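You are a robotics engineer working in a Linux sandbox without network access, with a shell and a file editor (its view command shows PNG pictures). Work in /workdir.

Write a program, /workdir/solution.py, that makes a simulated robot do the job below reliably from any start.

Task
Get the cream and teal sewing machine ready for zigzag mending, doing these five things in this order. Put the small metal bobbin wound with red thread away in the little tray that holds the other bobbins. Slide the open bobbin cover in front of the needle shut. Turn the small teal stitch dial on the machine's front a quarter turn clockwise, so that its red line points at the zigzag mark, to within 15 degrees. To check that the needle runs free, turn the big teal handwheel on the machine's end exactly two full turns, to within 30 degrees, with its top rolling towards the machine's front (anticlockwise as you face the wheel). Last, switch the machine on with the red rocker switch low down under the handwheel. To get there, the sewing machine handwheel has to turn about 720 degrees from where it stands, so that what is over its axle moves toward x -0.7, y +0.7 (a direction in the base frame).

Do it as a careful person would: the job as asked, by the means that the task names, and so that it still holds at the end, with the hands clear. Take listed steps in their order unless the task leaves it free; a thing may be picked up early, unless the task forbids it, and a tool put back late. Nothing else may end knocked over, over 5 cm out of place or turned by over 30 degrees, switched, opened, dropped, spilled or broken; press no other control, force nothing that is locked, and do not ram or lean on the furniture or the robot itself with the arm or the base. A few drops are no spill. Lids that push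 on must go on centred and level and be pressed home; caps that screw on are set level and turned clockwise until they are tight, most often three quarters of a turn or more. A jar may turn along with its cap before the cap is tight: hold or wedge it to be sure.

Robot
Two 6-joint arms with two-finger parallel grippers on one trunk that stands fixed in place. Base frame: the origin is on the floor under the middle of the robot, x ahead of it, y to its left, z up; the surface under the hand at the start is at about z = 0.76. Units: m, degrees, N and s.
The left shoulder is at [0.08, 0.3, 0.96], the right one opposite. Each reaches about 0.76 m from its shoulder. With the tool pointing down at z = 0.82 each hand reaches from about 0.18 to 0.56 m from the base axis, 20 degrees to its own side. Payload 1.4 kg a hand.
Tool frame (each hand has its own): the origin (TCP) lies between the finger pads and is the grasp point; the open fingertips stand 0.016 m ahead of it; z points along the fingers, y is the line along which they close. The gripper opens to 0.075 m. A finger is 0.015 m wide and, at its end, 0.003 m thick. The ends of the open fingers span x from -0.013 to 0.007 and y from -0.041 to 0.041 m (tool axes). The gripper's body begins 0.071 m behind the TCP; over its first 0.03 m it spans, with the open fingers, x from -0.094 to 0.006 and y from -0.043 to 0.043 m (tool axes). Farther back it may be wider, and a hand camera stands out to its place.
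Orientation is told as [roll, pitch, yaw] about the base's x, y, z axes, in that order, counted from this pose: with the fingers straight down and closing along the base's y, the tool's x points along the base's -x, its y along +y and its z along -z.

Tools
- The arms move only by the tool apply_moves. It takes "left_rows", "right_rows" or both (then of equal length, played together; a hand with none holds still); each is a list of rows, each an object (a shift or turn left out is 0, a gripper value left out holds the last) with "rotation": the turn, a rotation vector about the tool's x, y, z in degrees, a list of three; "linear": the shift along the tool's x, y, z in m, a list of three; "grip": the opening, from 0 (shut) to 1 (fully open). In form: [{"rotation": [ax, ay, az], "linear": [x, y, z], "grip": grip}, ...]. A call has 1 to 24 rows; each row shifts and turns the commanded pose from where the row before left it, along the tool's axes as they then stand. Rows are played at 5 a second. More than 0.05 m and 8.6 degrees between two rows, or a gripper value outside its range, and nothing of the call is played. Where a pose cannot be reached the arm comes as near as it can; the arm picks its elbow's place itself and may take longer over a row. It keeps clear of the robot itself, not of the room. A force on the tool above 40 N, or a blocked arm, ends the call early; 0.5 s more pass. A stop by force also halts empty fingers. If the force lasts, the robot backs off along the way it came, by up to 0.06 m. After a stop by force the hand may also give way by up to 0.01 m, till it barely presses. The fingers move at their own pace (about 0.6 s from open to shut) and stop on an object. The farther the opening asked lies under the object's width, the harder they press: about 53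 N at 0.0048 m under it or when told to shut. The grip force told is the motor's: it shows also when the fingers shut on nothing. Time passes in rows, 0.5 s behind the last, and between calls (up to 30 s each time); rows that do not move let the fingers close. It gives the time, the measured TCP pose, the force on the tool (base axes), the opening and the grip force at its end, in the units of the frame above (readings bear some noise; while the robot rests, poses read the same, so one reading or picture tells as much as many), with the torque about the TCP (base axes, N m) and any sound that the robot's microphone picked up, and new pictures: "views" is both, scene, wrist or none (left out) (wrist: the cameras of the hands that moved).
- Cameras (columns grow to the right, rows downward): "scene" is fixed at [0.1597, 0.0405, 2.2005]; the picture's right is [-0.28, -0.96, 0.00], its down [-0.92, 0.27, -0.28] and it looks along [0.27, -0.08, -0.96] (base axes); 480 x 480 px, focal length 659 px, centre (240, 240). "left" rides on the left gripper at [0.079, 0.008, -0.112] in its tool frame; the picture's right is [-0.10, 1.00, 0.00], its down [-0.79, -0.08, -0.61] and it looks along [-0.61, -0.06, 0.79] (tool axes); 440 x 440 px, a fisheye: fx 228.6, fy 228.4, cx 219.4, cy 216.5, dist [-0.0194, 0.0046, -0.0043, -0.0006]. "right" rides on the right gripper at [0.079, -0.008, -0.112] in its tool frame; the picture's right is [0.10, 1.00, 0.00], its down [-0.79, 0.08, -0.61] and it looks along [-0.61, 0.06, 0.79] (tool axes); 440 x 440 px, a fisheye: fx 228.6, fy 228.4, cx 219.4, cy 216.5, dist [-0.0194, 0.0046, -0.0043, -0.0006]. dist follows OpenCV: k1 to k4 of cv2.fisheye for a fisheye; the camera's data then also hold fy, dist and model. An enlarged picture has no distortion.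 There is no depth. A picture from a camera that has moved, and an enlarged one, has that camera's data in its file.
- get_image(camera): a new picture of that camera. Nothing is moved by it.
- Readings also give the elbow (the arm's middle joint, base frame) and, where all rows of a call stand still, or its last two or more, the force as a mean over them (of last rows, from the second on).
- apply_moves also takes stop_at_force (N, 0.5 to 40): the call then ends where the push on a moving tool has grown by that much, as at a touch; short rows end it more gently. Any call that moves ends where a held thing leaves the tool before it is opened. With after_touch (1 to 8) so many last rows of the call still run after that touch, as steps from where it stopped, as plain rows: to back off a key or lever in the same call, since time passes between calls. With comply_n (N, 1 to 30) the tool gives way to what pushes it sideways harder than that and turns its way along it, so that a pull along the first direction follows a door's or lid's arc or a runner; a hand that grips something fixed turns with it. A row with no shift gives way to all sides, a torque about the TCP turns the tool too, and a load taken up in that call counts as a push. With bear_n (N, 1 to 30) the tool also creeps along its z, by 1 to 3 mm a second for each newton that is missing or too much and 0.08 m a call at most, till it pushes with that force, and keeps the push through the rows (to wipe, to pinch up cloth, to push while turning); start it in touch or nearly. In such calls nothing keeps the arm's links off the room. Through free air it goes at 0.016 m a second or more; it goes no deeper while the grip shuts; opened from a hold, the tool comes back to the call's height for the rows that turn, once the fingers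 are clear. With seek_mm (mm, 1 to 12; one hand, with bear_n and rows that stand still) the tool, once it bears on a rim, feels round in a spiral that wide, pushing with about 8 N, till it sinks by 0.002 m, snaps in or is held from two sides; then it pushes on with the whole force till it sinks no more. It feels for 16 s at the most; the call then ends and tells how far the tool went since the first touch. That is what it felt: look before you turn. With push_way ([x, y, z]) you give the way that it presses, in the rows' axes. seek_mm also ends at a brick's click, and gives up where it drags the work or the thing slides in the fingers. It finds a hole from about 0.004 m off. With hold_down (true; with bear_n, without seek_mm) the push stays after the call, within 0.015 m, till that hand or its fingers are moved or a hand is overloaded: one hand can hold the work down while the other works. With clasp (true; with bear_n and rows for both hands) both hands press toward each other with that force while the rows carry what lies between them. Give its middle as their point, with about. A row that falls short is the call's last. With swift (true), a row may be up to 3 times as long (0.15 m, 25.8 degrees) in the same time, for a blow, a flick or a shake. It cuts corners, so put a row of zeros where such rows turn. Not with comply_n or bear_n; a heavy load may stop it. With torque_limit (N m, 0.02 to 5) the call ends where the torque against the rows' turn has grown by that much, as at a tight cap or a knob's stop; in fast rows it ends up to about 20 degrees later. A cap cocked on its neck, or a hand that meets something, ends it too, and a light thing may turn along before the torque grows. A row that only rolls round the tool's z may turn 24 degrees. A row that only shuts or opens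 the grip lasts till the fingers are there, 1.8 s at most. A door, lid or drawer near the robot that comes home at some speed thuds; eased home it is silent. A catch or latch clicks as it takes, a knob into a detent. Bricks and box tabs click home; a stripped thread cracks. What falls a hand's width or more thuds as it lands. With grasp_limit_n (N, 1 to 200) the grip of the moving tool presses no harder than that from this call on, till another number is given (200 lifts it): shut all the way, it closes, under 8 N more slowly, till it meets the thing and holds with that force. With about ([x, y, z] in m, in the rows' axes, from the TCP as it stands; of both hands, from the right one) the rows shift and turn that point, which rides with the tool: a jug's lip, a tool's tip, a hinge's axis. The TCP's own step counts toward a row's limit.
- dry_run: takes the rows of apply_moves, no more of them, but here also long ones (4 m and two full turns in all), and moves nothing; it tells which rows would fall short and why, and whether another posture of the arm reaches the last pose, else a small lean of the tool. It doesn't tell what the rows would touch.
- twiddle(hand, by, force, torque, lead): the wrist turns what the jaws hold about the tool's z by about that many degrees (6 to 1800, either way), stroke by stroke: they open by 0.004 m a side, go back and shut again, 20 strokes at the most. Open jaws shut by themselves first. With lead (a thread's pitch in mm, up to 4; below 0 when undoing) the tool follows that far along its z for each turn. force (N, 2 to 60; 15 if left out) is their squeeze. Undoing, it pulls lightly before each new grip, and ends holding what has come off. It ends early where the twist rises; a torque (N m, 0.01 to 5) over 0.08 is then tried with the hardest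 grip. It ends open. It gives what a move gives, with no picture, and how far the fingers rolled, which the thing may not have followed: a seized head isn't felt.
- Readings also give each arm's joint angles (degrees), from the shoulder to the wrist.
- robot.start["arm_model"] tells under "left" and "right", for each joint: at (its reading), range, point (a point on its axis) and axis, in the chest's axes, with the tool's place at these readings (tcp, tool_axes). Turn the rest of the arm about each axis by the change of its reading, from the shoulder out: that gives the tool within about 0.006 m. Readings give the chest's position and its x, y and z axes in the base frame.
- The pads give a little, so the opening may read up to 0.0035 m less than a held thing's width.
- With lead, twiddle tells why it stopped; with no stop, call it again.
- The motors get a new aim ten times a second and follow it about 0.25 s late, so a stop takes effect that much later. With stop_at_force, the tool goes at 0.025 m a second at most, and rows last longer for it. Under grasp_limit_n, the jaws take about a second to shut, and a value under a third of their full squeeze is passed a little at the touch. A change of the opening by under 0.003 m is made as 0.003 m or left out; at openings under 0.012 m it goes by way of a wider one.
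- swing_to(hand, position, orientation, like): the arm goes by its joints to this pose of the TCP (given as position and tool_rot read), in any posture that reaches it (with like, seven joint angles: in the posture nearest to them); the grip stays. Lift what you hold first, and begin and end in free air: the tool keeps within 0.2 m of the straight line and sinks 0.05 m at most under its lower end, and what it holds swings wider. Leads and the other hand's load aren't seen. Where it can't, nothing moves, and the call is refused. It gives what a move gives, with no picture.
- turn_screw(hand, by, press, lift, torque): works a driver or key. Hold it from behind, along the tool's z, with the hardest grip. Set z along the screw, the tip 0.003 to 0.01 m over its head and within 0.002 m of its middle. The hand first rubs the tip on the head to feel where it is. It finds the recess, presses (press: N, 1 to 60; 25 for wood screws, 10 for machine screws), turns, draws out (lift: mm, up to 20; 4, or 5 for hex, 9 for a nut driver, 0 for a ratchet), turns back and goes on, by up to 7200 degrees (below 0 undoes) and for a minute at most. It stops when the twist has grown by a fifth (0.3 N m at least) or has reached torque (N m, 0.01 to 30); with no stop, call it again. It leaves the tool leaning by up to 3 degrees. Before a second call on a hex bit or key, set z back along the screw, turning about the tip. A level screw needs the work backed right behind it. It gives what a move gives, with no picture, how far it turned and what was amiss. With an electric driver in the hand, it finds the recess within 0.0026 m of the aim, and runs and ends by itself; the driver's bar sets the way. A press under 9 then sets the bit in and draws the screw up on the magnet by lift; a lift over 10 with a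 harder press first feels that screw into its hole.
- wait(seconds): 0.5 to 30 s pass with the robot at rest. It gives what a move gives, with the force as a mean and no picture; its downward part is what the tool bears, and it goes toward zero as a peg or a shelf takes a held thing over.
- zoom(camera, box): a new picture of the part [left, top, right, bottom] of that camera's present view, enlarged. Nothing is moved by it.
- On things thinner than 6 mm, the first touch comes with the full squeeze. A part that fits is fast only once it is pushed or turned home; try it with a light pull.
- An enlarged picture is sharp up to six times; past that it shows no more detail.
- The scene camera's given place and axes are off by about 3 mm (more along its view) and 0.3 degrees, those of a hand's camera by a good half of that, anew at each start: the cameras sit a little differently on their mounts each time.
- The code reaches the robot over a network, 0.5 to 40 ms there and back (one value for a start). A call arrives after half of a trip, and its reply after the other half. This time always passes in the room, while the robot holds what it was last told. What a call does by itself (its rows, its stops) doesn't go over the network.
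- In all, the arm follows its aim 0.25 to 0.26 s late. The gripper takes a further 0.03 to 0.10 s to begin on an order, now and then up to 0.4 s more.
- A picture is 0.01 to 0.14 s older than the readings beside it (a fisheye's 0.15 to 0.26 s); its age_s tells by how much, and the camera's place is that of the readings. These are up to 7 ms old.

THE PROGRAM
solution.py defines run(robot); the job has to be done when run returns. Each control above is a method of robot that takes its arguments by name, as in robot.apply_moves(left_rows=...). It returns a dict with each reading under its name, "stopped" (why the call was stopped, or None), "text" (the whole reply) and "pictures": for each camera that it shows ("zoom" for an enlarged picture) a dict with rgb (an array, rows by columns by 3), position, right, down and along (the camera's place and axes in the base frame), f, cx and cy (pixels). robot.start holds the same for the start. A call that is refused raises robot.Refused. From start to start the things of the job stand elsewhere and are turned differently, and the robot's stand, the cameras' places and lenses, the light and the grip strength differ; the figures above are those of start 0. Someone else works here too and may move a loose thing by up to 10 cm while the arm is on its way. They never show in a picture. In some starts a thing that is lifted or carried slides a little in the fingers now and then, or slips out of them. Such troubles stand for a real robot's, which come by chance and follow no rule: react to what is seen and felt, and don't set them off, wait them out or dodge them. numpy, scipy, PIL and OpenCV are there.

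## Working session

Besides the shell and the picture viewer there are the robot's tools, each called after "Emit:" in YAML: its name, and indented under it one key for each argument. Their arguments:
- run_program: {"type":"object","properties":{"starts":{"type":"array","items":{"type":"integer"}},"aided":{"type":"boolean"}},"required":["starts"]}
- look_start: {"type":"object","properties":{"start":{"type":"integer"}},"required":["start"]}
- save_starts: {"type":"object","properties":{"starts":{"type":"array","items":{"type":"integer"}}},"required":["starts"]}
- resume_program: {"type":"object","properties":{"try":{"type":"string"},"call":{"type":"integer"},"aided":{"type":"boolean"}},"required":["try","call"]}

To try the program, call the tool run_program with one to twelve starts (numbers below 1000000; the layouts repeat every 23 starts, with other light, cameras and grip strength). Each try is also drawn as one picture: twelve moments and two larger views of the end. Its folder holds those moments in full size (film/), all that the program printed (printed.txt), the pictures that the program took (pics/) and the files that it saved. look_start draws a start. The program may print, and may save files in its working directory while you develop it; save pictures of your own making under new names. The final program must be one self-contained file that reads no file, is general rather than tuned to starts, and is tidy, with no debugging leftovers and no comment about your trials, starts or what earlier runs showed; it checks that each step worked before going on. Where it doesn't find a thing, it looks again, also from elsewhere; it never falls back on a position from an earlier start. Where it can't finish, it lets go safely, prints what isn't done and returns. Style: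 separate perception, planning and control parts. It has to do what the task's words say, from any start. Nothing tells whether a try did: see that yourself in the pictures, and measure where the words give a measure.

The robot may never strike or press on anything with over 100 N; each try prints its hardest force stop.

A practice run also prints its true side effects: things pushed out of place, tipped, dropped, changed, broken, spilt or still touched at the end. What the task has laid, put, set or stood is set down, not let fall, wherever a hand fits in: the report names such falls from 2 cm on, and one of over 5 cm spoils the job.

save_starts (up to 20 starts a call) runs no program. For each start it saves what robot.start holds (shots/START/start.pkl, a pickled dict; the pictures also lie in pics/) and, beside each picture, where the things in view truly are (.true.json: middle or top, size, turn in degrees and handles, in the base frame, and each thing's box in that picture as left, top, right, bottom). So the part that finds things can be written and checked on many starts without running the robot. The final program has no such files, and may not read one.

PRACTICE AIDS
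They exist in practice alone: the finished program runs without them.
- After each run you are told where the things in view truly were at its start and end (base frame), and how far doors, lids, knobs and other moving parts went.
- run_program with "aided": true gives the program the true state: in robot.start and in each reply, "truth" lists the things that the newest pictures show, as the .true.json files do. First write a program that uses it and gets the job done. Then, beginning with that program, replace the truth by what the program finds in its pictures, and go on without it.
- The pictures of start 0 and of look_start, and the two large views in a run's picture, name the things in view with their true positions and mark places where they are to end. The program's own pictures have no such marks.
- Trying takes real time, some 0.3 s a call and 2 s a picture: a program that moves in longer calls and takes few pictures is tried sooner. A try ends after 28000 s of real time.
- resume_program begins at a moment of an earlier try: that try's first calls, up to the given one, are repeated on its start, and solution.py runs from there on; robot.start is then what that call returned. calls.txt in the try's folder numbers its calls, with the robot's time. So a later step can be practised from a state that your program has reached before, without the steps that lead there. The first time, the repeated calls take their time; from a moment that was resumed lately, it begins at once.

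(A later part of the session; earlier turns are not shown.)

Emit:
run_program:
  starts: [3009,4024,5000,6003,7020]

```text
start 3009: the program ran to its end; ended at 734 s after 495 calls; force stops 0; side effects: none; picture: runs/046_start3009/film.png
truly, at the start (base frame, m): bobbin middle [0.699, 0.214, 0.766], turned -37.0 degrees; bobbin tray top [0.735, 0.283, 0.763], turned 135.0 degrees; sewing machine bobbin cover middle [0.801, 0.175, 0.837], slid to 0.042 (shut 0.0, open 0.042); sewing machine stitch dial middle [0.634, -0.059, 0.96], turned to 0.0 degrees (shut 0.0, open 180.0); sewing machine handwheel middle [0.642, -0.164, 1.0], turned to -0.0 degrees (shut 0.0, open 360.0); sewing machine power switch middle [0.633, -0.145, 0.805], turned to -7.0 degrees (shut -7.0, open 7.0); pin cushion middle [0.42, -0.219, 0.78]; folded top middle [0.578, -0.34, 0.836], turned -129.0 degrees; folded shirt middle [0.573, -0.343, 0.813], turned -128.0 degrees; folded jeans middle [0.573, -0.338, 0.78], turned -130.0 degrees; thread spool middle [0.348, -0.093, 0.786], turned 135.0 degrees; thread spool middle [0.397, -0.072, 0.786], turned 135.0 degrees; thread spool middle [0.419, -0.023, 0.786], turned 135.0 degrees; bobbin middle [0.685, 0.305, 0.77], turned 45.0 degrees; sewing desk right top drawer middle [0.484, -0.102, 0.623], slid to 0.0 (shut 0.0, open 0.343); bobbin middle [0.713, 0.333, 0.77], turned 45.0 degrees
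truly, at the end (base frame, m): bobbin middle [0.72, 0.287, 0.77], turned -23.0 degrees; bobbin tray top [0.735, 0.282, 0.763], turned 135.0 degrees; sewing machine bobbin cover middle [0.83, 0.146, 0.837], slid to 0.0012 (shut 0.0, open 0.042); sewing machine stitch dial middle [0.634, -0.059, 0.96], turned to 90.0 degrees (shut 0.0, open 180.0); sewing machine handwheel middle [0.642, -0.164, 1.0], turned to 719.1 degrees (shut 0.0, open 360.0); sewing machine power switch middle [0.633, -0.145, 0.805], turned to 7.0 degrees (shut -7.0, open 7.0); pin cushion middle [0.42, -0.219, 0.78]; folded top middle [0.578, -0.34, 0.836], turned -129.0 degrees; folded shirt middle [0.573, -0.343, 0.813], turned -128.0 degrees; folded jeans middle [0.573, -0.338, 0.78], turned -130.0 degrees; thread spool middle [0.348, -0.093, 0.786], turned 135.0 degrees; thread spool middle [0.397, -0.072, 0.786], turned 135.0 degrees
truly, parts that move: sewing machine bobbin cover slides from 0 (shut) to 42 (open) mm: 42 at the start, 1.2 to 42 on the way, 1.2 at the end; sewing machine stitch dial turns from 0 (shut) to 180 (open) degrees: 0 at the start, 0 to 90.2 on the way, 90 at the end; sewing machine handwheel turns from 0 (shut) to 360 (open) degrees: -0 at the start, -0 to 719.1 on the way, 719.1 at the end; sewing machine power switch turns from -7 (shut) to 7 (open) degrees: -7 at the start, -7 to 7 on the way, 7 at the end; sewing desk right top drawer slides from 0 (shut) to 343 (open) mm: 0 at the start, 0 to 0 on the way, 0 at the end; sewing machine speed slider slides from 0 (shut) to 50 (open) mm: 0 at the start, 0 to 0 on the way, 0 at the end; sewing machine start button slides from 0 (shut) to 2 (open) mm: -0 at the start, -0 to -0 on the way, -0 at the end; sewing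 machine needle bar slides from 0 (shut) to 11 (open) mm: 0 at the start, 0 to 0.9 on the way, 0.9 at the end
Trying to slide the bobbin cover shut: the cover isn't quite shut.
All done.

start 4024: the program ran to its end; ended at 800 s after 543 calls; force stops 0; side effects: none; picture: runs/046_start4024/film.png
truly, at the start (base frame, m): bobbin middle [0.494, 0.183, 0.766], turned 67.0 degrees; bobbin tray top [0.47, 0.27, 0.763], turned 180.0 degrees; sewing machine bobbin cover middle [0.593, 0.24, 0.837], slid to 0.042 (shut 0.0, open 0.042); sewing machine stitch dial middle [0.64, -0.043, 0.96], turned to 0.0 degrees (shut 0.0, open 180.0); sewing machine handwheel middle [0.72, -0.112, 1.0], turned to -0.0 degrees (shut 0.0, open 360.0); sewing machine power switch middle [0.7, -0.104, 0.805], turned to -7.0 degrees (shut -7.0, open 7.0); thread spool middle [0.462, -0.27, 0.786], turned -180.0 degrees; bobbin middle [0.419, 0.29, 0.77], turned 90.0 degrees; bobbin middle [0.419, 0.25, 0.77], turned 90.0 degrees; bobbin middle [0.453, 0.29, 0.77], turned 90.0 degrees; bobbin tray middle [0.47, 0.27, 0.766], turned 180.0 degrees; bobbin middle [0.487, 0.29, 0.77], turned 90.0 degrees; thread spool middle [0.482, -0.22, 0.786], turned -180.0 degrees; bobbin middle [0.487, 0.25, 0.77], turned 90.0 degrees; bobbin middle [0.521, 0.29, 0.77], turned 90.0 degrees; thread spool middle [0.462, -0.17, 0.786], turned -180.0 degrees
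truly, at the end (base frame, m): bobbin middle [0.453, 0.259, 0.77], turned 60.0 degrees; bobbin tray top [0.469, 0.27, 0.763], turned 180.0 degrees; sewing machine bobbin cover middle [0.635, 0.24, 0.837], slid to 0.0 (shut 0.0, open 0.042); sewing machine stitch dial middle [0.64, -0.043, 0.96], turned to 90.0 degrees (shut 0.0, open 180.0); sewing machine handwheel middle [0.72, -0.112, 1.0], turned to 719.8 degrees (shut 0.0, open 360.0); sewing machine power switch middle [0.7, -0.104, 0.805], turned to 7.0 degrees (shut -7.0, open 7.0); thread spool middle [0.462, -0.27, 0.786], turned -180.0 degrees; bobbin middle [0.419, 0.29, 0.77], turned 90.0 degrees; bobbin middle [0.419, 0.25, 0.77], turned 90.0 degrees; bobbin middle [0.453, 0.29, 0.77], turned 90.0 degrees; thread spool middle [0.482, -0.22, 0.786], turned -180.0 degrees; bobbin middle [0.486, 0.29, 0.77], turned 90.0 degrees; bobbin tray middle [0.469, 0.27, 0.766], turned 180.0 degrees; thread spool middle [0.462, -0.17, 0.786], turned -180.0 degrees; bobbin middle [0.487, 0.25, 0.77], turned 90.0 degrees; bobbin middle [0.521, 0.29, 0.77], turned 90.0 degrees
truly, parts that move: sewing machine bobbin cover slides from 0 (shut) to 42 (open) mm: 42 at the start, -0 to 42 on the way, 0 at the end; sewing machine stitch dial turns from 0 (shut) to 180 (open) degrees: 0 at the start, 0 to 90.5 on the way, 90 at the end; sewing machine handwheel turns from 0 (shut) to 360 (open) degrees: -0 at the start, -0.8 to 720.2 on the way, 719.8 at the end; sewing machine power switch turns from -7 (shut) to 7 (open) degrees: -7 at the start, -7 to 7 on the way, 7 at the end; sewing machine start button slides from 0 (shut) to 2 (open) mm: -0 at the start, -0 to -0 on the way, -0 at the end; sewing machine speed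 slider slides from 0 (shut) to 50 (open) mm: 0 at the start, 0 to 0 on the way, 0 at the end; sewing machine needle bar slides from 0 (shut) to 11 (open) mm: 0 at the start, 0 to 1.1 on the way, 1.1 at the end; sewing machine presser foot slides from 0 (shut) to 12 (open) mm: 12 at the start, 11.9 to 12 on the way, 11.9 at the end
All done.

start 5000: the program ran to its end; ended at 996 s after 664 calls; force stops 0; side effects: none; picture: runs/046_start5000/film.png
truly, at the start (base frame, m): bobbin middle [0.544, 0.181, 0.766], turned -101.0 degrees; bobbin tray top [0.52, 0.32, 0.763], turned 180.0 degrees; sewing machine bobbin cover middle [0.643, 0.29, 0.837], slid to 0.042 (shut 0.0, open 0.042); sewing machine stitch dial middle [0.69, 0.007, 0.96], turned to 0.0 degrees (shut 0.0, open 180.0); sewing machine handwheel middle [0.77, -0.062, 1.0], turned to -0.0 degrees (shut 0.0, open 360.0); sewing machine power switch middle [0.75, -0.054, 0.805], turned to -7.0 degrees (shut -7.0, open 7.0); bobbin middle [0.469, 0.3, 0.77], turned 90.0 degrees; bobbin middle [0.469, 0.34, 0.77], turned 90.0 degrees; bobbin middle [0.503, 0.34, 0.77], turned 90.0 degrees; thread spool middle [0.512, -0.22, 0.786], turned -180.0 degrees; bobbin tray middle [0.52, 0.32, 0.766], turned 180.0 degrees; bobbin middle [0.537, 0.3, 0.77], turned 90.0 degrees; bobbin middle [0.537, 0.34, 0.77], turned 90.0 degrees; bobbin middle [0.571, 0.3, 0.77], turned 90.0 degrees; thread spool middle [0.532, -0.17, 0.786], turned -180.0 degrees; bobbin middle [0.571, 0.34, 0.77], turned 90.0 degrees
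truly, at the end (base frame, m): bobbin middle [0.507, 0.301, 0.77], turned -100.0 degrees; bobbin tray top [0.52, 0.32, 0.763], turned 180.0 degrees; sewing machine bobbin cover middle [0.685, 0.29, 0.837], slid to 0.0 (shut 0.0, open 0.042); sewing machine stitch dial middle [0.69, 0.007, 0.96], turned to 90.0 degrees (shut 0.0, open 180.0); sewing machine handwheel middle [0.77, -0.062, 1.0], turned to 722.2 degrees (shut 0.0, open 360.0); sewing machine power switch middle [0.75, -0.054, 0.805], turned to 7.0 degrees (shut -7.0, open 7.0); bobbin middle [0.469, 0.34, 0.77], turned 90.0 degrees; bobbin middle [0.469, 0.3, 0.77], turned 90.0 degrees; bobbin middle [0.503, 0.34, 0.77], turned 90.0 degrees; bobbin tray middle [0.52, 0.32, 0.766], turned 180.0 degrees; thread spool middle [0.512, -0.22, 0.786], turned -180.0 degrees; bobbin middle [0.537, 0.34, 0.77], turned 90.0 degrees; bobbin middle [0.55, 0.299, 0.77], turned 93.0 degrees; bobbin middle [0.571, 0.34, 0.77], turned 90.0 degrees; bobbin middle [0.571, 0.3, 0.77], turned 90.0 degrees; thread spool middle [0.532, -0.17, 0.786], turned -180.0 degrees
truly, parts that move: sewing machine bobbin cover slides from 0 (shut) to 42 (open) mm: 42 at the start, -0 to 42 on the way, 0 at the end; sewing machine stitch dial turns from 0 (shut) to 180 (open) degrees: 0 at the start, 0 to 90 on the way, 90 at the end; sewing machine handwheel turns from 0 (shut) to 360 (open) degrees: -0 at the start, -0 to 722.2 on the way, 722.2 at the end; sewing machine power switch turns from -7 (shut) to 7 (open) degrees: -7 at the start, -7 to 7 on the way, 7 at the end; sewing machine start button slides from 0 (shut) to 2 (open) mm: -0 at the start, -0 to -0 on the way, -0 at the end; sewing machine speed slider slides from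 0 (shut) to 50 (open) mm: 0 at the start, 0 to 0 on the way, 0 at the end; sewing machine needle bar slides from 0 (shut) to 11 (open) mm: 0 at the start, 0 to 1.1 on the way, 1.1 at the end; sewing machine presser foot slides from 0 (shut) to 12 (open) mm: 12 at the start, 11.9 to 12 on the way, 11.9 at the end
All done.

start 6003: the program ran to its end; ended at 676 s after 464 calls; force stops 0; side effects: none; picture: runs/046_start6003/film.png
truly, at the start (base frame, m): bobbin middle [0.569, 0.117, 0.766], turned 166.0 degrees; bobbin tray top [0.665, 0.212, 0.763], turned 135.0 degrees; sewing machine bobbin cover middle [0.73, 0.104, 0.837], slid to 0.042 (shut 0.0, open 0.042); sewing machine stitch dial middle [0.563, -0.129, 0.96], turned to 0.0 degrees (shut 0.0, open 180.0); sewing machine handwheel middle [0.572, -0.234, 1.0], turned to -0.0 degrees (shut 0.0, open 360.0); sewing machine power switch middle [0.563, -0.215, 0.805], turned to -7.0 degrees (shut -7.0, open 7.0); pin cushion middle [0.349, -0.29, 0.78]; folded top middle [0.507, -0.411, 0.836], turned -129.0 degrees; folded shirt middle [0.502, -0.414, 0.813], turned -128.0 degrees; folded jeans middle [0.502, -0.409, 0.78], turned -130.0 degrees; thread spool middle [0.327, -0.143, 0.786], turned 135.0 degrees; thread spool middle [0.277, -0.164, 0.786], turned 135.0 degrees; thread spool middle [0.348, -0.093, 0.786], turned 135.0 degrees; bobbin middle [0.614, 0.234, 0.77], turned 45.0 degrees; bobbin middle [0.643, 0.262, 0.77], turned 45.0 degrees; sewing desk right top drawer middle [0.413, -0.173, 0.623], slid to 0.0 (shut 0.0, open 0.343)
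truly, at the end (base frame, m): bobbin middle [0.643, 0.218, 0.77], turned 174.0 degrees; bobbin tray top [0.665, 0.212, 0.763], turned 135.0 degrees; sewing machine bobbin cover middle [0.76, 0.074, 0.837], slid to 0.0 (shut 0.0, open 0.042); sewing machine stitch dial middle [0.564, -0.129, 0.96], turned to 90.0 degrees (shut 0.0, open 180.0); sewing machine handwheel middle [0.572, -0.234, 1.0], turned to 720.6 degrees (shut 0.0, open 360.0); sewing machine power switch middle [0.563, -0.215, 0.805], turned to 7.0 degrees (shut -7.0, open 7.0); pin cushion middle [0.349, -0.29, 0.78]; folded top middle [0.507, -0.411, 0.836], turned -129.0 degrees; folded shirt middle [0.502, -0.414, 0.813], turned -128.0 degrees; folded jeans middle [0.502, -0.409, 0.78], turned -130.0 degrees; thread spool middle [0.277, -0.164, 0.786], turned 135.0 degrees; thread spool middle [0.327, -0.143, 0.786], turned 135.0 degrees; thread spool middle [0.348, -0.093, 0.786], turned 135.0 degrees; sewing machine plug middle [0.685, -0.43, 0.89], turned -135.0 degrees
truly, parts that move: sewing machine bobbin cover slides from 0 (shut) to 42 (open) mm: 42 at the start, -0 to 42 on the way, 0 at the end; sewing machine stitch dial turns from 0 (shut) to 180 (open) degrees: 0 at the start, 0 to 90.7 on the way, 90 at the end; sewing machine handwheel turns from 0 (shut) to 360 (open) degrees: -0 at the start, -0 to 720.6 on the way, 720.6 at the end; sewing machine power switch turns from -7 (shut) to 7 (open) degrees: -7 at the start, -7 to 7 on the way, 7 at the end; sewing desk right top drawer slides from 0 (shut) to 343 (open) mm: 0 at the start, 0 to 0 on the way, 0 at the end; sewing machine speed slider slides from 0 (shut) to 50 (open) mm: 0 at the start, 0 to 0 on the way, 0 at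 the end; sewing machine start button slides from 0 (shut) to 2 (open) mm: -0 at the start, -0 to -0 on the way, -0 at the end; sewing machine needle bar slides from 0 (shut) to 11 (open) mm: 0 at the start, 0 to 0.9 on the way, 0.9 at the end
All done.

start 7020: the program ran to its end; ended at 671 s after 455 calls; force stops 1, the hardest at 40 N; side effects: none; picture: runs/046_start7020/film.png
truly, at the start (base frame, m): bobbin middle [0.69, 0.219, 0.766], turned -10.0 degrees; bobbin tray top [0.735, 0.283, 0.763], turned 135.0 degrees; sewing machine bobbin cover middle [0.801, 0.175, 0.837], slid to 0.042 (shut 0.0, open 0.042); sewing machine stitch dial middle [0.634, -0.059, 0.96], turned to 0.0 degrees (shut 0.0, open 180.0); sewing machine handwheel middle [0.642, -0.164, 1.0], turned to -0.0 degrees (shut 0.0, open 360.0); pin cushion middle [0.42, -0.219, 0.78]; folded top middle [0.578, -0.34, 0.836], turned -129.0 degrees; folded shirt middle [0.573, -0.343, 0.813], turned -128.0 degrees; folded jeans middle [0.573, -0.338, 0.78], turned -130.0 degrees; thread spool middle [0.348, -0.093, 0.786], turned 135.0 degrees; thread spool middle [0.397, -0.072, 0.786], turned 135.0 degrees; thread spool middle [0.419, -0.023, 0.786], turned 135.0 degrees; bobbin middle [0.685, 0.305, 0.77], turned 45.0 degrees; bobbin middle [0.713, 0.333, 0.77], turned 45.0 degrees; sewing desk right top drawer middle [0.484, -0.102, 0.623], slid to 0.0 (shut 0.0, open 0.343); bobbin middle [0.733, 0.257, 0.77], turned 45.0 degrees
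truly, at the end (base frame, m): bobbin middle [0.719, 0.287, 0.77], turned -10.0 degrees; bobbin tray top [0.736, 0.283, 0.763], turned 135.0 degrees; sewing machine bobbin cover middle [0.831, 0.145, 0.837], slid to 0.0 (shut 0.0, open 0.042); sewing machine stitch dial middle [0.634, -0.059, 0.96], turned to 90.0 degrees (shut 0.0, open 180.0); sewing machine handwheel middle [0.642, -0.164, 1.0], turned to 720.6 degrees (shut 0.0, open 360.0); sewing machine power switch middle [0.633, -0.145, 0.805], turned to 7.0 degrees (shut -7.0, open 7.0); pin cushion middle [0.42, -0.219, 0.78]; folded top middle [0.578, -0.34, 0.836], turned -129.0 degrees; folded shirt middle [0.573, -0.343, 0.813], turned -128.0 degrees; folded jeans middle [0.573, -0.338, 0.78], turned -130.0 degrees; thread spool middle [0.348, -0.093, 0.786], turned 135.0 degrees; thread spool middle [0.397, -0.072, 0.786], turned 135.0 degrees
truly, parts that move: sewing machine bobbin cover slides from 0 (shut) to 42 (open) mm: 42 at the start, -0 to 42 on the way, 0 at the end; sewing machine stitch dial turns from 0 (shut) to 180 (open) degrees: 0 at the start, 0 to 90 on the way, 90 at the end; sewing machine handwheel turns from 0 (shut) to 360 (open) degrees: -0 at the start, -0 to 720.6 on the way, 720.6 at the end; sewing desk right top drawer slides from 0 (shut) to 343 (open) mm: 0 at the start, 0 to 0 on the way, 0 at the end; sewing machine speed slider slides from 0 (shut) to 50 (open) mm: 0 at the start, 0 to 0 on the way, 0 at the end; sewing machine start button slides from 0 (shut) to 2 (open) mm: -0 at the start, -0 to -0 on the way, -0 at the end; sewing machine needle bar slides from 0 (shut) to 11 (open) mm: 0 at the start, 0 to 0.9 on the way, 0.9 at the end; sewing machine presser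 foot slides from 0 (shut) to 12 (open) mm: 12 at the start, 11.9 to 12 on the way, 11.9 at the end
All done.
```

```bash
cd /workdir && ls runs/046_start7020 && grep -n -i -E "stop" runs/046_start7020/calls.txt | cut -c1-300 | head; head -5 runs/046_start7020/calls.txt | cut -c1-300; cat runs/046_start7020/printed.txt
```

```text
calls.txt
film
film.png
pics
printed.txt
solution.py
1 1.6 s apply_moves
2 3.1 s apply_moves
3 6.7 s apply_moves
4 12.2 s apply_moves
5 13.3 s apply_moves
All done.
```

View /workdir/runs/046_start7020/film.png

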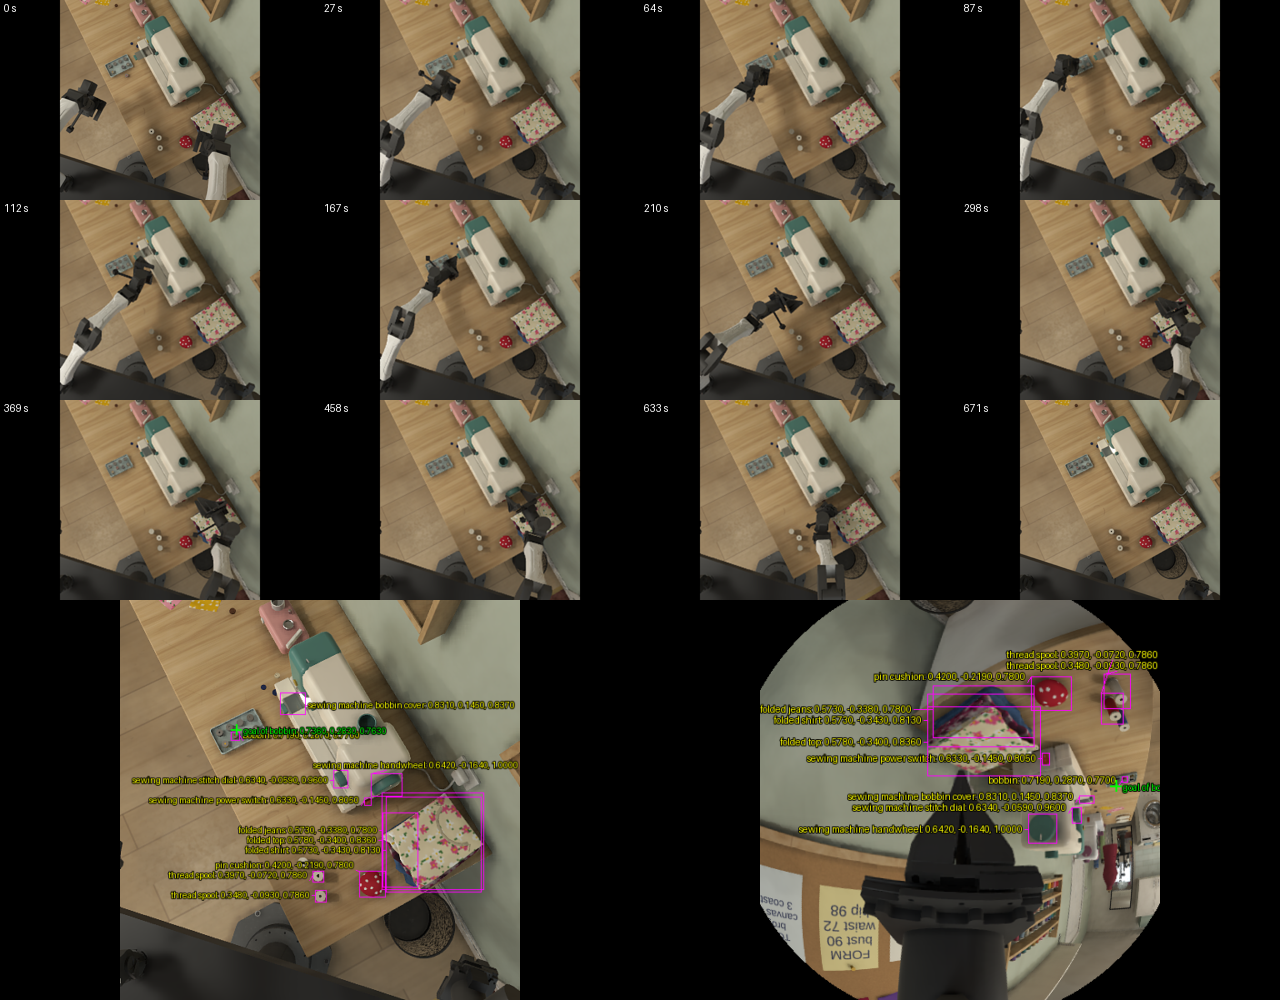

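```bash
cd /workdir && for r in runs/046_*; do echo $r $(grep -n swing_to $r/calls.txt | tr '\n' ';'); done; n=$(grep swing_to runs/046_start7020/calls.txt | head -1 | cut -d' ' -f1); sed -n "$((n-60)),$((n+8))p" runs/046_start7020/calls.txt | tr '\n' ';'
```

```text
runs/046_start3009
runs/046_start4024
runs/046_start5000
runs/046_start6003
runs/046_start7020 139:139 195.8 s swing_to;
79 111.9 s apply_moves;80 113.2 s wait;81 113.2 s get_image;82 113.2 s zoom;83 124.2 s apply_moves;84 125.5 s wait;85 125.5 s get_image;86 125.5 s zoom;87 126.7 s apply_moves;88 134.4 s apply_moves;89 135.7 s wait;90 135.7 s get_image;91 135.7 s zoom;92 136.8 s apply_moves;93 138.4 s apply_moves;94 139.7 s wait;95 139.7 s get_image;96 139.7 s zoom;97 140.8 s apply_moves;98 142.2 s apply_moves;99 143.1 s apply_moves;100 144.4 s apply_moves;101 145.7 s apply_moves;102 147.0 s apply_moves;103 148.3 s apply_moves;104 149.6 s apply_moves;105 151.0 s apply_moves;106 152.0 s wait;107 153.1 s apply_moves;108 154.1 s wait;109 155.0 s apply_moves;110 156.0 s wait;111 157.3 s apply_moves;112 158.3 s wait;113 160.1 s apply_moves;114 161.1 s wait;115 162.6 s apply_moves;116 163.6 s wait;117 164.8 s apply_moves;118 165.8 s wait;119 167.3 s apply_moves;120 168.3 s wait;121 169.8 s apply_moves;122 170.8 s wait;123 172.6 s apply_moves;124 173.6 s wait;125 175.3 s apply_moves;126 176.3 s wait;127 177.6 s apply_moves;128 178.6 s wait;129 179.9 s apply_moves;130 180.9 s wait;131 182.2 s apply_moves;132 183.2 s wait;133 184.4 s apply_moves;134 185.4 s wait;135 186.8 s apply_moves;136 188.9 s apply_moves;137 190.4 s apply_moves;138 195.0 s apply_moves;139 195.8 s swing_to;140 197.1 s wait;141 197.1 s get_image;142 197.1 s zoom;143 202.2 s apply_moves;144 203.5 s wait;145 203.5 s get_image;146 203.5 s zoom;147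 210.2 s apply_moves;
```

Emit:
run_program:
  starts: [8005,9001,10017,11008,12016]

```text
start 8005: the program ran to its end; ended at 824 s after 519 calls; force stops 0; side effects: none; picture: runs/047_start8005/film.png
truly, at the start (base frame, m): bobbin middle [0.396, 0.276, 0.766], turned 170.0 degrees; bobbin tray top [0.37, 0.37, 0.763], turned 180.0 degrees; sewing machine bobbin cover middle [0.493, 0.34, 0.837], slid to 0.042 (shut 0.0, open 0.042); sewing machine stitch dial middle [0.54, 0.057, 0.96], turned to 0.0 degrees (shut 0.0, open 180.0); sewing machine handwheel middle [0.62, -0.012, 1.0], turned to -0.0 degrees (shut 0.0, open 360.0); sewing machine power switch middle [0.6, -0.004, 0.805], turned to -7.0 degrees (shut -7.0, open 7.0); bobbin middle [0.387, 0.35, 0.77], turned 90.0 degrees; bobbin middle [0.421, 0.35, 0.77], turned 90.0 degrees; bobbin tray middle [0.37, 0.37, 0.766], turned 180.0 degrees; bobbin middle [0.387, 0.39, 0.77], turned 90.0 degrees; bobbin middle [0.319, 0.35, 0.77], turned 90.0 degrees; bobbin middle [0.421, 0.39, 0.77], turned 90.0 degrees; bobbin middle [0.353, 0.39, 0.77], turned 90.0 degrees; thread spool middle [0.362, -0.17, 0.786], turned -180.0 degrees; bobbin middle [0.319, 0.39, 0.77], turned 90.0 degrees; pin cushion middle [0.502, -0.208, 0.78]
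truly, at the end (base frame, m): bobbin middle [0.358, 0.358, 0.77], turned 170.0 degrees; bobbin tray top [0.37, 0.37, 0.763], turned -180.0 degrees; sewing machine bobbin cover middle [0.535, 0.34, 0.837], slid to 0.0 (shut 0.0, open 0.042); sewing machine stitch dial middle [0.54, 0.057, 0.96], turned to 90.0 degrees (shut 0.0, open 180.0); sewing machine handwheel middle [0.62, -0.012, 1.0], turned to 720.5 degrees (shut 0.0, open 360.0); sewing machine power switch middle [0.6, -0.004, 0.805], turned to 7.0 degrees (shut -7.0, open 7.0); bobbin middle [0.319, 0.39, 0.77], turned 90.0 degrees; bobbin middle [0.319, 0.35, 0.77], turned 90.0 degrees; bobbin middle [0.353, 0.39, 0.77], turned 90.0 degrees; bobbin middle [0.387, 0.39, 0.77], turned 90.0 degrees; sewing machine start button middle [0.562, 0.338, 0.95], slid to -0.0 (shut 0.0, open 0.002); bobbin tray middle [0.37, 0.37, 0.766], turned -180.0 degrees; bobbin middle [0.388, 0.35, 0.77], turned 90.0 degrees; bobbin middle [0.421, 0.39, 0.77], turned 90.0 degrees; bobbin middle [0.421, 0.35, 0.77], turned 90.0 degrees; sewing machine speed slider middle [0.56, 0.232, 1.011], slid to 0.0 (shut 0.0, open 0.05)
truly, parts that move: sewing machine bobbin cover slides from 0 (shut) to 42 (open) mm: 42 at the start, -0 to 42 on the way, 0 at the end; sewing machine stitch dial turns from 0 (shut) to 180 (open) degrees: 0 at the start, 0 to 90 on the way, 90 at the end; sewing machine handwheel turns from 0 (shut) to 360 (open) degrees: -0 at the start, -0 to 720.5 on the way, 720.5 at the end; sewing machine power switch turns from -7 (shut) to 7 (open) degrees: -7 at the start, -7 to 7 on the way, 7 at the end; sewing machine start button slides from 0 (shut) to 2 (open) mm: -0 at the start, -0 to -0 on the way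, -0 at the end; sewing machine speed slider slides from 0 (shut) to 50 (open) mm: 0 at the start, 0 to 0 on the way, 0 at the end; sewing machine foot lever turns from 0 (shut) to 60 (open) degrees: 60 at the start, 59.7 to 60 on the way, 59.7 at the end; sewing machine needle bar slides from 0 (shut) to 11 (open) mm: 0 at the start, 0 to 0.8 on the way, 0.8 at the end
Trying to switch the machine on: the display stays dark.
All done.

start 9001: the program ran to its end; ended at 827 s after 523 calls; force stops 0; side effects: none; picture: runs/047_start9001/film.png
truly, at the start (base frame, m): bobbin middle [0.426, 0.121, 0.766], turned -13.0 degrees; bobbin tray top [0.42, 0.22, 0.763], turned 180.0 degrees; sewing machine bobbin cover middle [0.543, 0.19, 0.837], slid to 0.042 (shut 0.0, open 0.042); sewing machine stitch dial middle [0.59, -0.093, 0.96], turned to 0.0 degrees (shut 0.0, open 180.0); sewing machine handwheel middle [0.67, -0.162, 1.0], turned to -0.0 degrees (shut 0.0, open 360.0); sewing machine power switch middle [0.65, -0.154, 0.805], turned to -7.0 degrees (shut -7.0, open 7.0); thread spool middle [0.412, -0.32, 0.786], turned -180.0 degrees; thread spool middle [0.432, -0.27, 0.786], turned -180.0 degrees; thread spool middle [0.412, -0.22, 0.786], turned -180.0 degrees; bobbin middle [0.403, 0.24, 0.77], turned 90.0 degrees; bobbin middle [0.369, 0.24, 0.77], turned 90.0 degrees; bobbin middle [0.437, 0.24, 0.77], turned 90.0 degrees; bobbin tray middle [0.42, 0.22, 0.766], turned 180.0 degrees; bobbin middle [0.471, 0.24, 0.77], turned 90.0 degrees; bobbin middle [0.369, 0.2, 0.77], turned 90.0 degrees; bobbin middle [0.437, 0.2, 0.77], turned 90.0 degrees
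truly, at the end (base frame, m): bobbin middle [0.405, 0.209, 0.77], turned -13.0 degrees; bobbin tray top [0.42, 0.22, 0.763], turned 180.0 degrees; sewing machine bobbin cover middle [0.585, 0.19, 0.837], slid to 0.0 (shut 0.0, open 0.042); sewing machine stitch dial middle [0.59, -0.093, 0.96], turned to 90.0 degrees (shut 0.0, open 180.0); sewing machine handwheel middle [0.67, -0.162, 1.0], turned to 719.4 degrees (shut 0.0, open 360.0); sewing machine power switch middle [0.65, -0.154, 0.805], turned to 7.0 degrees (shut -7.0, open 7.0); thread spool middle [0.412, -0.32, 0.786], turned -180.0 degrees; thread spool middle [0.432, -0.27, 0.786], turned -180.0 degrees; bobbin middle [0.369, 0.24, 0.77], turned 90.0 degrees; bobbin middle [0.403, 0.24, 0.77], turned 90.0 degrees; thread spool middle [0.412, -0.22, 0.786], turned -180.0 degrees; bobbin middle [0.369, 0.2, 0.77], turned 90.0 degrees; bobbin middle [0.437, 0.24, 0.77], turned 90.0 degrees; bobbin tray middle [0.42, 0.22, 0.766], turned 180.0 degrees; bobbin middle [0.471, 0.24, 0.77], turned 90.0 degrees; bobbin middle [0.437, 0.2, 0.77], turned 90.0 degrees
truly, parts that move: sewing machine bobbin cover slides from 0 (shut) to 42 (open) mm: 42 at the start, -0 to 42 on the way, 0 at the end; sewing machine stitch dial turns from 0 (shut) to 180 (open) degrees: 0 at the start, 0 to 90.4 on the way, 90 at the end; sewing machine handwheel turns from 0 (shut) to 360 (open) degrees: -0 at the start, -0.7 to 719.9 on the way, 719.4 at the end; sewing machine power switch turns from -7 (shut) to 7 (open) degrees: -7 at the start, -7 to 7 on the way, 7 at the end; sewing machine start button slides from 0 (shut) to 2 (open) mm: -0 at the start, -0 to -0 on the way, -0 at the end; sewing machine speed slider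 slides from 0 (shut) to 50 (open) mm: 0 at the start, 0 to 0 on the way, 0 at the end; sewing machine needle bar slides from 0 (shut) to 11 (open) mm: 0 at the start, 0 to 1.2 on the way, 1.2 at the end; sewing machine presser foot slides from 0 (shut) to 12 (open) mm: 12 at the start, 11.9 to 12 on the way, 11.9 at the end
All done.

start 10017: the program ran to its end; ended at 952 s after 598 calls; force stops 0; side effects: none; picture: runs/047_start10017/film.png
truly, at the start (base frame, m): bobbin middle [0.53, 0.213, 0.766], turned -133.0 degrees; bobbin tray top [0.52, 0.32, 0.763], turned 180.0 degrees; sewing machine bobbin cover middle [0.643, 0.29, 0.837], slid to 0.042 (shut 0.0, open 0.042); sewing machine stitch dial middle [0.69, 0.007, 0.96], turned to 0.0 degrees (shut 0.0, open 180.0); sewing machine handwheel middle [0.77, -0.062, 1.0], turned to -0.0 degrees (shut 0.0, open 360.0); sewing machine power switch middle [0.75, -0.054, 0.805], turned to -7.0 degrees (shut -7.0, open 7.0); bobbin middle [0.469, 0.3, 0.77], turned 90.0 degrees; bobbin middle [0.469, 0.34, 0.77], turned 90.0 degrees; bobbin middle [0.503, 0.34, 0.77], turned 90.0 degrees; thread spool middle [0.512, -0.22, 0.786], turned -180.0 degrees; bobbin tray middle [0.52, 0.32, 0.766], turned 180.0 degrees; bobbin middle [0.537, 0.3, 0.77], turned 90.0 degrees; bobbin middle [0.537, 0.34, 0.77], turned 90.0 degrees; bobbin middle [0.571, 0.3, 0.77], turned 90.0 degrees; bobbin middle [0.571, 0.34, 0.77], turned 90.0 degrees; thread spool middle [0.532, -0.17, 0.786], turned -180.0 degrees
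truly, at the end (base frame, m): bobbin middle [0.507, 0.309, 0.77], turned -130.0 degrees; bobbin tray top [0.522, 0.32, 0.763], turned -180.0 degrees; sewing machine bobbin cover middle [0.685, 0.29, 0.837], slid to 0.0 (shut 0.0, open 0.042); sewing machine stitch dial middle [0.69, 0.007, 0.96], turned to 90.0 degrees (shut 0.0, open 180.0); sewing machine handwheel middle [0.77, -0.062, 1.0], turned to 721.7 degrees (shut 0.0, open 360.0); sewing machine power switch middle [0.75, -0.054, 0.805], turned to 7.0 degrees (shut -7.0, open 7.0); bobbin middle [0.471, 0.34, 0.77], turned 90.0 degrees; bobbin middle [0.471, 0.3, 0.77], turned 90.0 degrees; bobbin middle [0.505, 0.34, 0.77], turned 90.0 degrees; bobbin tray middle [0.522, 0.32, 0.766], turned -180.0 degrees; bobbin middle [0.539, 0.34, 0.77], turned 90.0 degrees; thread spool middle [0.512, -0.22, 0.786], turned -180.0 degrees; bobbin middle [0.539, 0.3, 0.77], turned 90.0 degrees; bobbin middle [0.573, 0.34, 0.77], turned 90.0 degrees; bobbin middle [0.573, 0.3, 0.77], turned 90.0 degrees; thread spool middle [0.532, -0.17, 0.786], turned -180.0 degrees
truly, parts that move: sewing machine bobbin cover slides from 0 (shut) to 42 (open) mm: 42 at the start, 0 to 42 on the way, 0 at the end; sewing machine stitch dial turns from 0 (shut) to 180 (open) degrees: 0 at the start, 0 to 90 on the way, 90 at the end; sewing machine handwheel turns from 0 (shut) to 360 (open) degrees: -0 at the start, -0.1 to 721.7 on the way, 721.7 at the end; sewing machine power switch turns from -7 (shut) to 7 (open) degrees: -7 at the start, -7 to 7 on the way, 7 at the end; sewing machine start button slides from 0 (shut) to 2 (open) mm: -0 at the start, -0 to -0 on the way, -0 at the end; sewing machine speed slider slides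 from 0 (shut) to 50 (open) mm: 0 at the start, 0 to 0 on the way, 0 at the end; sewing machine needle bar slides from 0 (shut) to 11 (open) mm: 0 at the start, 0 to 1.1 on the way, 1.1 at the end; sewing machine presser foot slides from 0 (shut) to 12 (open) mm: 12 at the start, 11.9 to 12 on the way, 11.9 at the end
All done.

start 11008: the program ran to its end; ended at 782 s after 532 calls; force stops 0; side effects: none; picture: runs/047_start11008/film.png
truly, at the start (base frame, m): bobbin middle [0.445, 0.311, 0.766], turned -7.0 degrees; bobbin tray top [0.42, 0.42, 0.763], turned 180.0 degrees; sewing machine bobbin cover middle [0.543, 0.39, 0.837], slid to 0.042 (shut 0.0, open 0.042); sewing machine stitch dial middle [0.59, 0.107, 0.96], turned to 0.0 degrees (shut 0.0, open 180.0); sewing machine handwheel middle [0.67, 0.038, 1.0], turned to -0.0 degrees (shut 0.0, open 360.0); sewing machine power switch middle [0.65, 0.046, 0.805], turned to -7.0 degrees (shut -7.0, open 7.0); bobbin middle [0.369, 0.4, 0.77], turned 90.0 degrees; bobbin middle [0.437, 0.4, 0.77], turned 90.0 degrees; bobbin middle [0.471, 0.4, 0.77], turned 90.0 degrees; bobbin tray middle [0.42, 0.42, 0.766], turned 180.0 degrees; bobbin middle [0.403, 0.44, 0.77], turned 90.0 degrees; bobbin middle [0.369, 0.44, 0.77], turned 90.0 degrees; bobbin middle [0.437, 0.44, 0.77], turned 90.0 degrees; bobbin middle [0.471, 0.44, 0.77], turned 90.0 degrees; thread spool middle [0.412, -0.12, 0.786], turned -180.0 degrees; pin cushion middle [0.552, -0.158, 0.78]
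truly, at the end (base frame, m): bobbin middle [0.403, 0.411, 0.77], turned -8.0 degrees; bobbin tray top [0.42, 0.42, 0.763], turned 180.0 degrees; sewing machine bobbin cover middle [0.585, 0.39, 0.837], slid to 0.0 (shut 0.0, open 0.042); sewing machine stitch dial middle [0.59, 0.107, 0.96], turned to 90.0 degrees (shut 0.0, open 180.0); sewing machine handwheel middle [0.67, 0.038, 1.0], turned to 718.1 degrees (shut 0.0, open 360.0); sewing machine power switch middle [0.65, 0.046, 0.805], turned to 7.0 degrees (shut -7.0, open 7.0); bobbin middle [0.369, 0.4, 0.77], turned 90.0 degrees; bobbin middle [0.369, 0.44, 0.77], turned 90.0 degrees; bobbin middle [0.403, 0.44, 0.77], turned 90.0 degrees; bobbin middle [0.437, 0.4, 0.77], turned 90.0 degrees; bobbin tray middle [0.42, 0.42, 0.766], turned 180.0 degrees; bobbin middle [0.437, 0.44, 0.77], turned 90.0 degrees; bobbin middle [0.471, 0.4, 0.77], turned 90.0 degrees; sewing machine start button middle [0.612, 0.388, 0.95], slid to -0.0 (shut 0.0, open 0.002); sewing machine speed slider middle [0.61, 0.282, 1.011], slid to 0.0 (shut 0.0, open 0.05); bobbin middle [0.471, 0.44, 0.77], turned 90.0 degrees
truly, parts that move: sewing machine bobbin cover slides from 0 (shut) to 42 (open) mm: 42 at the start, -0 to 42 on the way, 0 at the end; sewing machine stitch dial turns from 0 (shut) to 180 (open) degrees: 0 at the start, 0 to 90 on the way, 90 at the end; sewing machine handwheel turns from 0 (shut) to 360 (open) degrees: -0 at the start, -0 to 718.1 on the way, 718.1 at the end; sewing machine power switch turns from -7 (shut) to 7 (open) degrees: -7 at the start, -7 to 7 on the way, 7 at the end; sewing machine speed slider slides from 0 (shut) to 50 (open) mm: 0 at the start, 0 to 0 on the way, 0 at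 the end; sewing machine start button slides from 0 (shut) to 2 (open) mm: -0 at the start, -0 to -0 on the way, -0 at the end; sewing machine needle bar slides from 0 (shut) to 11 (open) mm: 0 at the start, 0 to 0 on the way, 0 at the end; sewing machine presser foot slides from 0 (shut) to 12 (open) mm: 12 at the start, 11.9 to 12 on the way, 11.9 at the end
All done.

start 12016: the program ran to its end; ended at 803 s after 535 calls; force stops 0; side effects: none; picture: runs/047_start12016/film.png
truly, at the start (base frame, m): bobbin middle [0.471, 0.262, 0.766], turned -166.0 degrees; bobbin tray top [0.47, 0.37, 0.763], turned 180.0 degrees; sewing machine bobbin cover middle [0.593, 0.34, 0.837], slid to 0.042 (shut 0.0, open 0.042); sewing machine stitch dial middle [0.64, 0.057, 0.96], turned to 0.0 degrees (shut 0.0, open 180.0); sewing machine handwheel middle [0.72, -0.012, 1.0], turned to -0.0 degrees (shut 0.0, open 360.0); sewing machine power switch middle [0.7, -0.004, 0.805], turned to -7.0 degrees (shut -7.0, open 7.0); bobbin middle [0.419, 0.35, 0.77], turned 90.0 degrees; bobbin middle [0.419, 0.39, 0.77], turned 90.0 degrees; bobbin middle [0.487, 0.35, 0.77], turned 90.0 degrees; bobbin middle [0.453, 0.39, 0.77], turned 90.0 degrees; bobbin tray middle [0.47, 0.37, 0.766], turned 180.0 degrees; thread spool middle [0.462, -0.17, 0.786], turned -180.0 degrees; bobbin middle [0.487, 0.39, 0.77], turned 90.0 degrees; bobbin middle [0.521, 0.35, 0.77], turned 90.0 degrees; bobbin middle [0.521, 0.39, 0.77], turned 90.0 degrees; thread spool middle [0.482, -0.12, 0.786], turned -180.0 degrees
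truly, at the end (base frame, m): bobbin middle [0.452, 0.359, 0.77], turned -167.0 degrees; bobbin tray top [0.469, 0.37, 0.763], turned 180.0 degrees; sewing machine bobbin cover middle [0.635, 0.34, 0.837], slid to 0.0 (shut 0.0, open 0.042); sewing machine stitch dial middle [0.64, 0.057, 0.96], turned to 90.0 degrees (shut 0.0, open 180.0); sewing machine handwheel middle [0.72, -0.012, 1.0], turned to 720.6 degrees (shut 0.0, open 360.0); sewing machine power switch middle [0.7, -0.004, 0.805], turned to 7.0 degrees (shut -7.0, open 7.0); bobbin middle [0.419, 0.39, 0.77], turned 90.0 degrees; bobbin middle [0.419, 0.35, 0.77], turned 90.0 degrees; bobbin middle [0.453, 0.39, 0.77], turned 90.0 degrees; bobbin tray middle [0.469, 0.37, 0.766], turned 180.0 degrees; bobbin middle [0.487, 0.39, 0.77], turned 90.0 degrees; bobbin middle [0.487, 0.35, 0.77], turned 90.0 degrees; bobbin middle [0.521, 0.39, 0.77], turned 90.0 degrees; bobbin middle [0.521, 0.35, 0.77], turned 90.0 degrees; thread spool middle [0.462, -0.17, 0.786], turned -180.0 degrees; sewing machine start button middle [0.662, 0.338, 0.95], slid to -0.0 (shut 0.0, open 0.002)
truly, parts that move: sewing machine bobbin cover slides from 0 (shut) to 42 (open) mm: 42 at the start, -0 to 42 on the way, 0 at the end; sewing machine stitch dial turns from 0 (shut) to 180 (open) degrees: 0 at the start, 0 to 90 on the way, 90 at the end; sewing machine handwheel turns from 0 (shut) to 360 (open) degrees: -0 at the start, -0.2 to 720.6 on the way, 720.6 at the end; sewing machine power switch turns from -7 (shut) to 7 (open) degrees: -7 at the start, -7 to 7 on the way, 7 at the end; sewing machine start button slides from 0 (shut) to 2 (open) mm: -0 at the start, -0 to -0 on the way, -0 at the end; sewing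 machine speed slider slides from 0 (shut) to 50 (open) mm: 0 at the start, 0 to 0 on the way, 0 at the end; sewing machine needle bar slides from 0 (shut) to 11 (open) mm: 0 at the start, 0 to 1 on the way, 1 at the end; sewing machine presser foot slides from 0 (shut) to 12 (open) mm: 12 at the start, 11.9 to 12 on the way, 11.9 at the end
All done.
```

```bash
cd /workdir && cmp solution.py dev/final_046.py && for r in runs/046_* runs/047_*; do cmp -s solution.py $r/solution.py && s=same || s=DIFFERENT; echo "$r $s | swings: $(grep -c swing_to $r/calls.txt) | $(tr '\n' ' ' < $r/printed.txt)"; done; grep -n -E "open\(|pickle|truth|debug" solution.py
```

```text
runs/046_start3009 same | swings: 0 | Trying to slide the bobbin cover shut: the cover isn't quite shut. All done. 
runs/046_start4024 same | swings: 0 | All done. 
runs/046_start5000 same | swings: 0 | All done. 
runs/046_start6003 same | swings: 0 | All done. 
runs/046_start7020 same | swings: 1 | All done. 
runs/047_start10017 same | swings: 1 | All done. 
runs/047_start11008 same | swings: 0 | All done. 
runs/047_start12016 same | swings: 0 | All done. 
runs/047_start8005 same | swings: 1 | Trying to switch the machine on: the display stays dark. All done. 
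runs/047_start9001 same | swings: 0 | All done. 
```

View /workdir/runs/046_start3009/film.png

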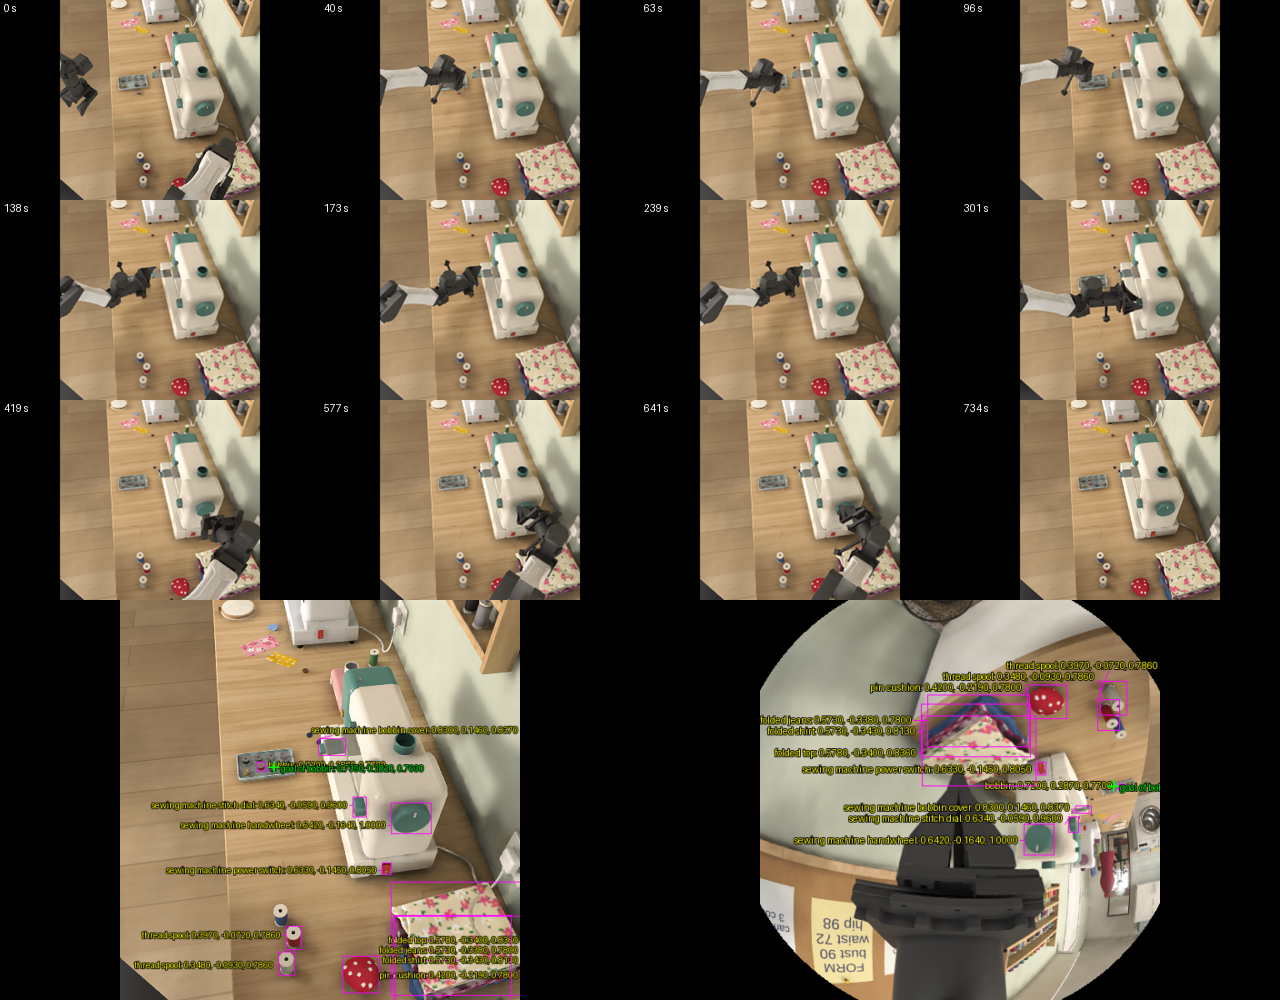

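```bash
cd /workdir && for r in runs/047_start10017 runs/047_start8005; do n=$(grep swing_to $r/calls.txt | head -1 | cut -d' ' -f1); echo "$r swing at $n of $(wc -l < $r/calls.txt)"; sed -n "$((n-22)),$((n+3))p" $r/calls.txt | tr '\n' ';'; echo; done
```

```text
runs/047_start10017 swing at 594 of 598
572 915.0 s apply_moves;573 916.3 s apply_moves;574 917.7 s apply_moves;575 918.8 s apply_moves;576 919.9 s wait;577 920.8 s apply_moves;578 921.8 s wait;579 923.0 s apply_moves;580 924.0 s wait;581 925.0 s apply_moves;582 926.0 s wait;583 927.1 s apply_moves;584 928.2 s wait;585 929.3 s apply_moves;586 930.4 s wait;587 931.5 s apply_moves;588 932.5 s wait;589 934.2 s apply_moves;590 935.5 s apply_moves;591 937.1 s apply_moves;592 942.6 s apply_moves;593 944.0 s apply_moves;594 944.7 s swing_to;595 946.1 s wait;596 946.1 s get_image;597 946.2 s zoom;
runs/047_start8005 swing at 463 of 519
441 719.4 s wait;442 720.3 s apply_moves;443 721.4 s wait;444 722.3 s apply_moves;445 723.4 s wait;446 724.3 s apply_moves;447 725.3 s wait;448 726.3 s apply_moves;449 727.3 s wait;450 728.5 s apply_moves;451 729.5 s wait;452 730.6 s apply_moves;453 731.7 s wait;454 733.0 s apply_moves;455 734.1 s wait;456 735.6 s apply_moves;457 736.6 s wait;458 738.7 s apply_moves;459 740.3 s apply_moves;460 741.8 s apply_moves;461 747.5 s apply_moves;462 750.7 s apply_moves;463 751.4 s swing_to;464 752.8 s wait;465 752.8 s get_image;466 752.8 s zoom;
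```

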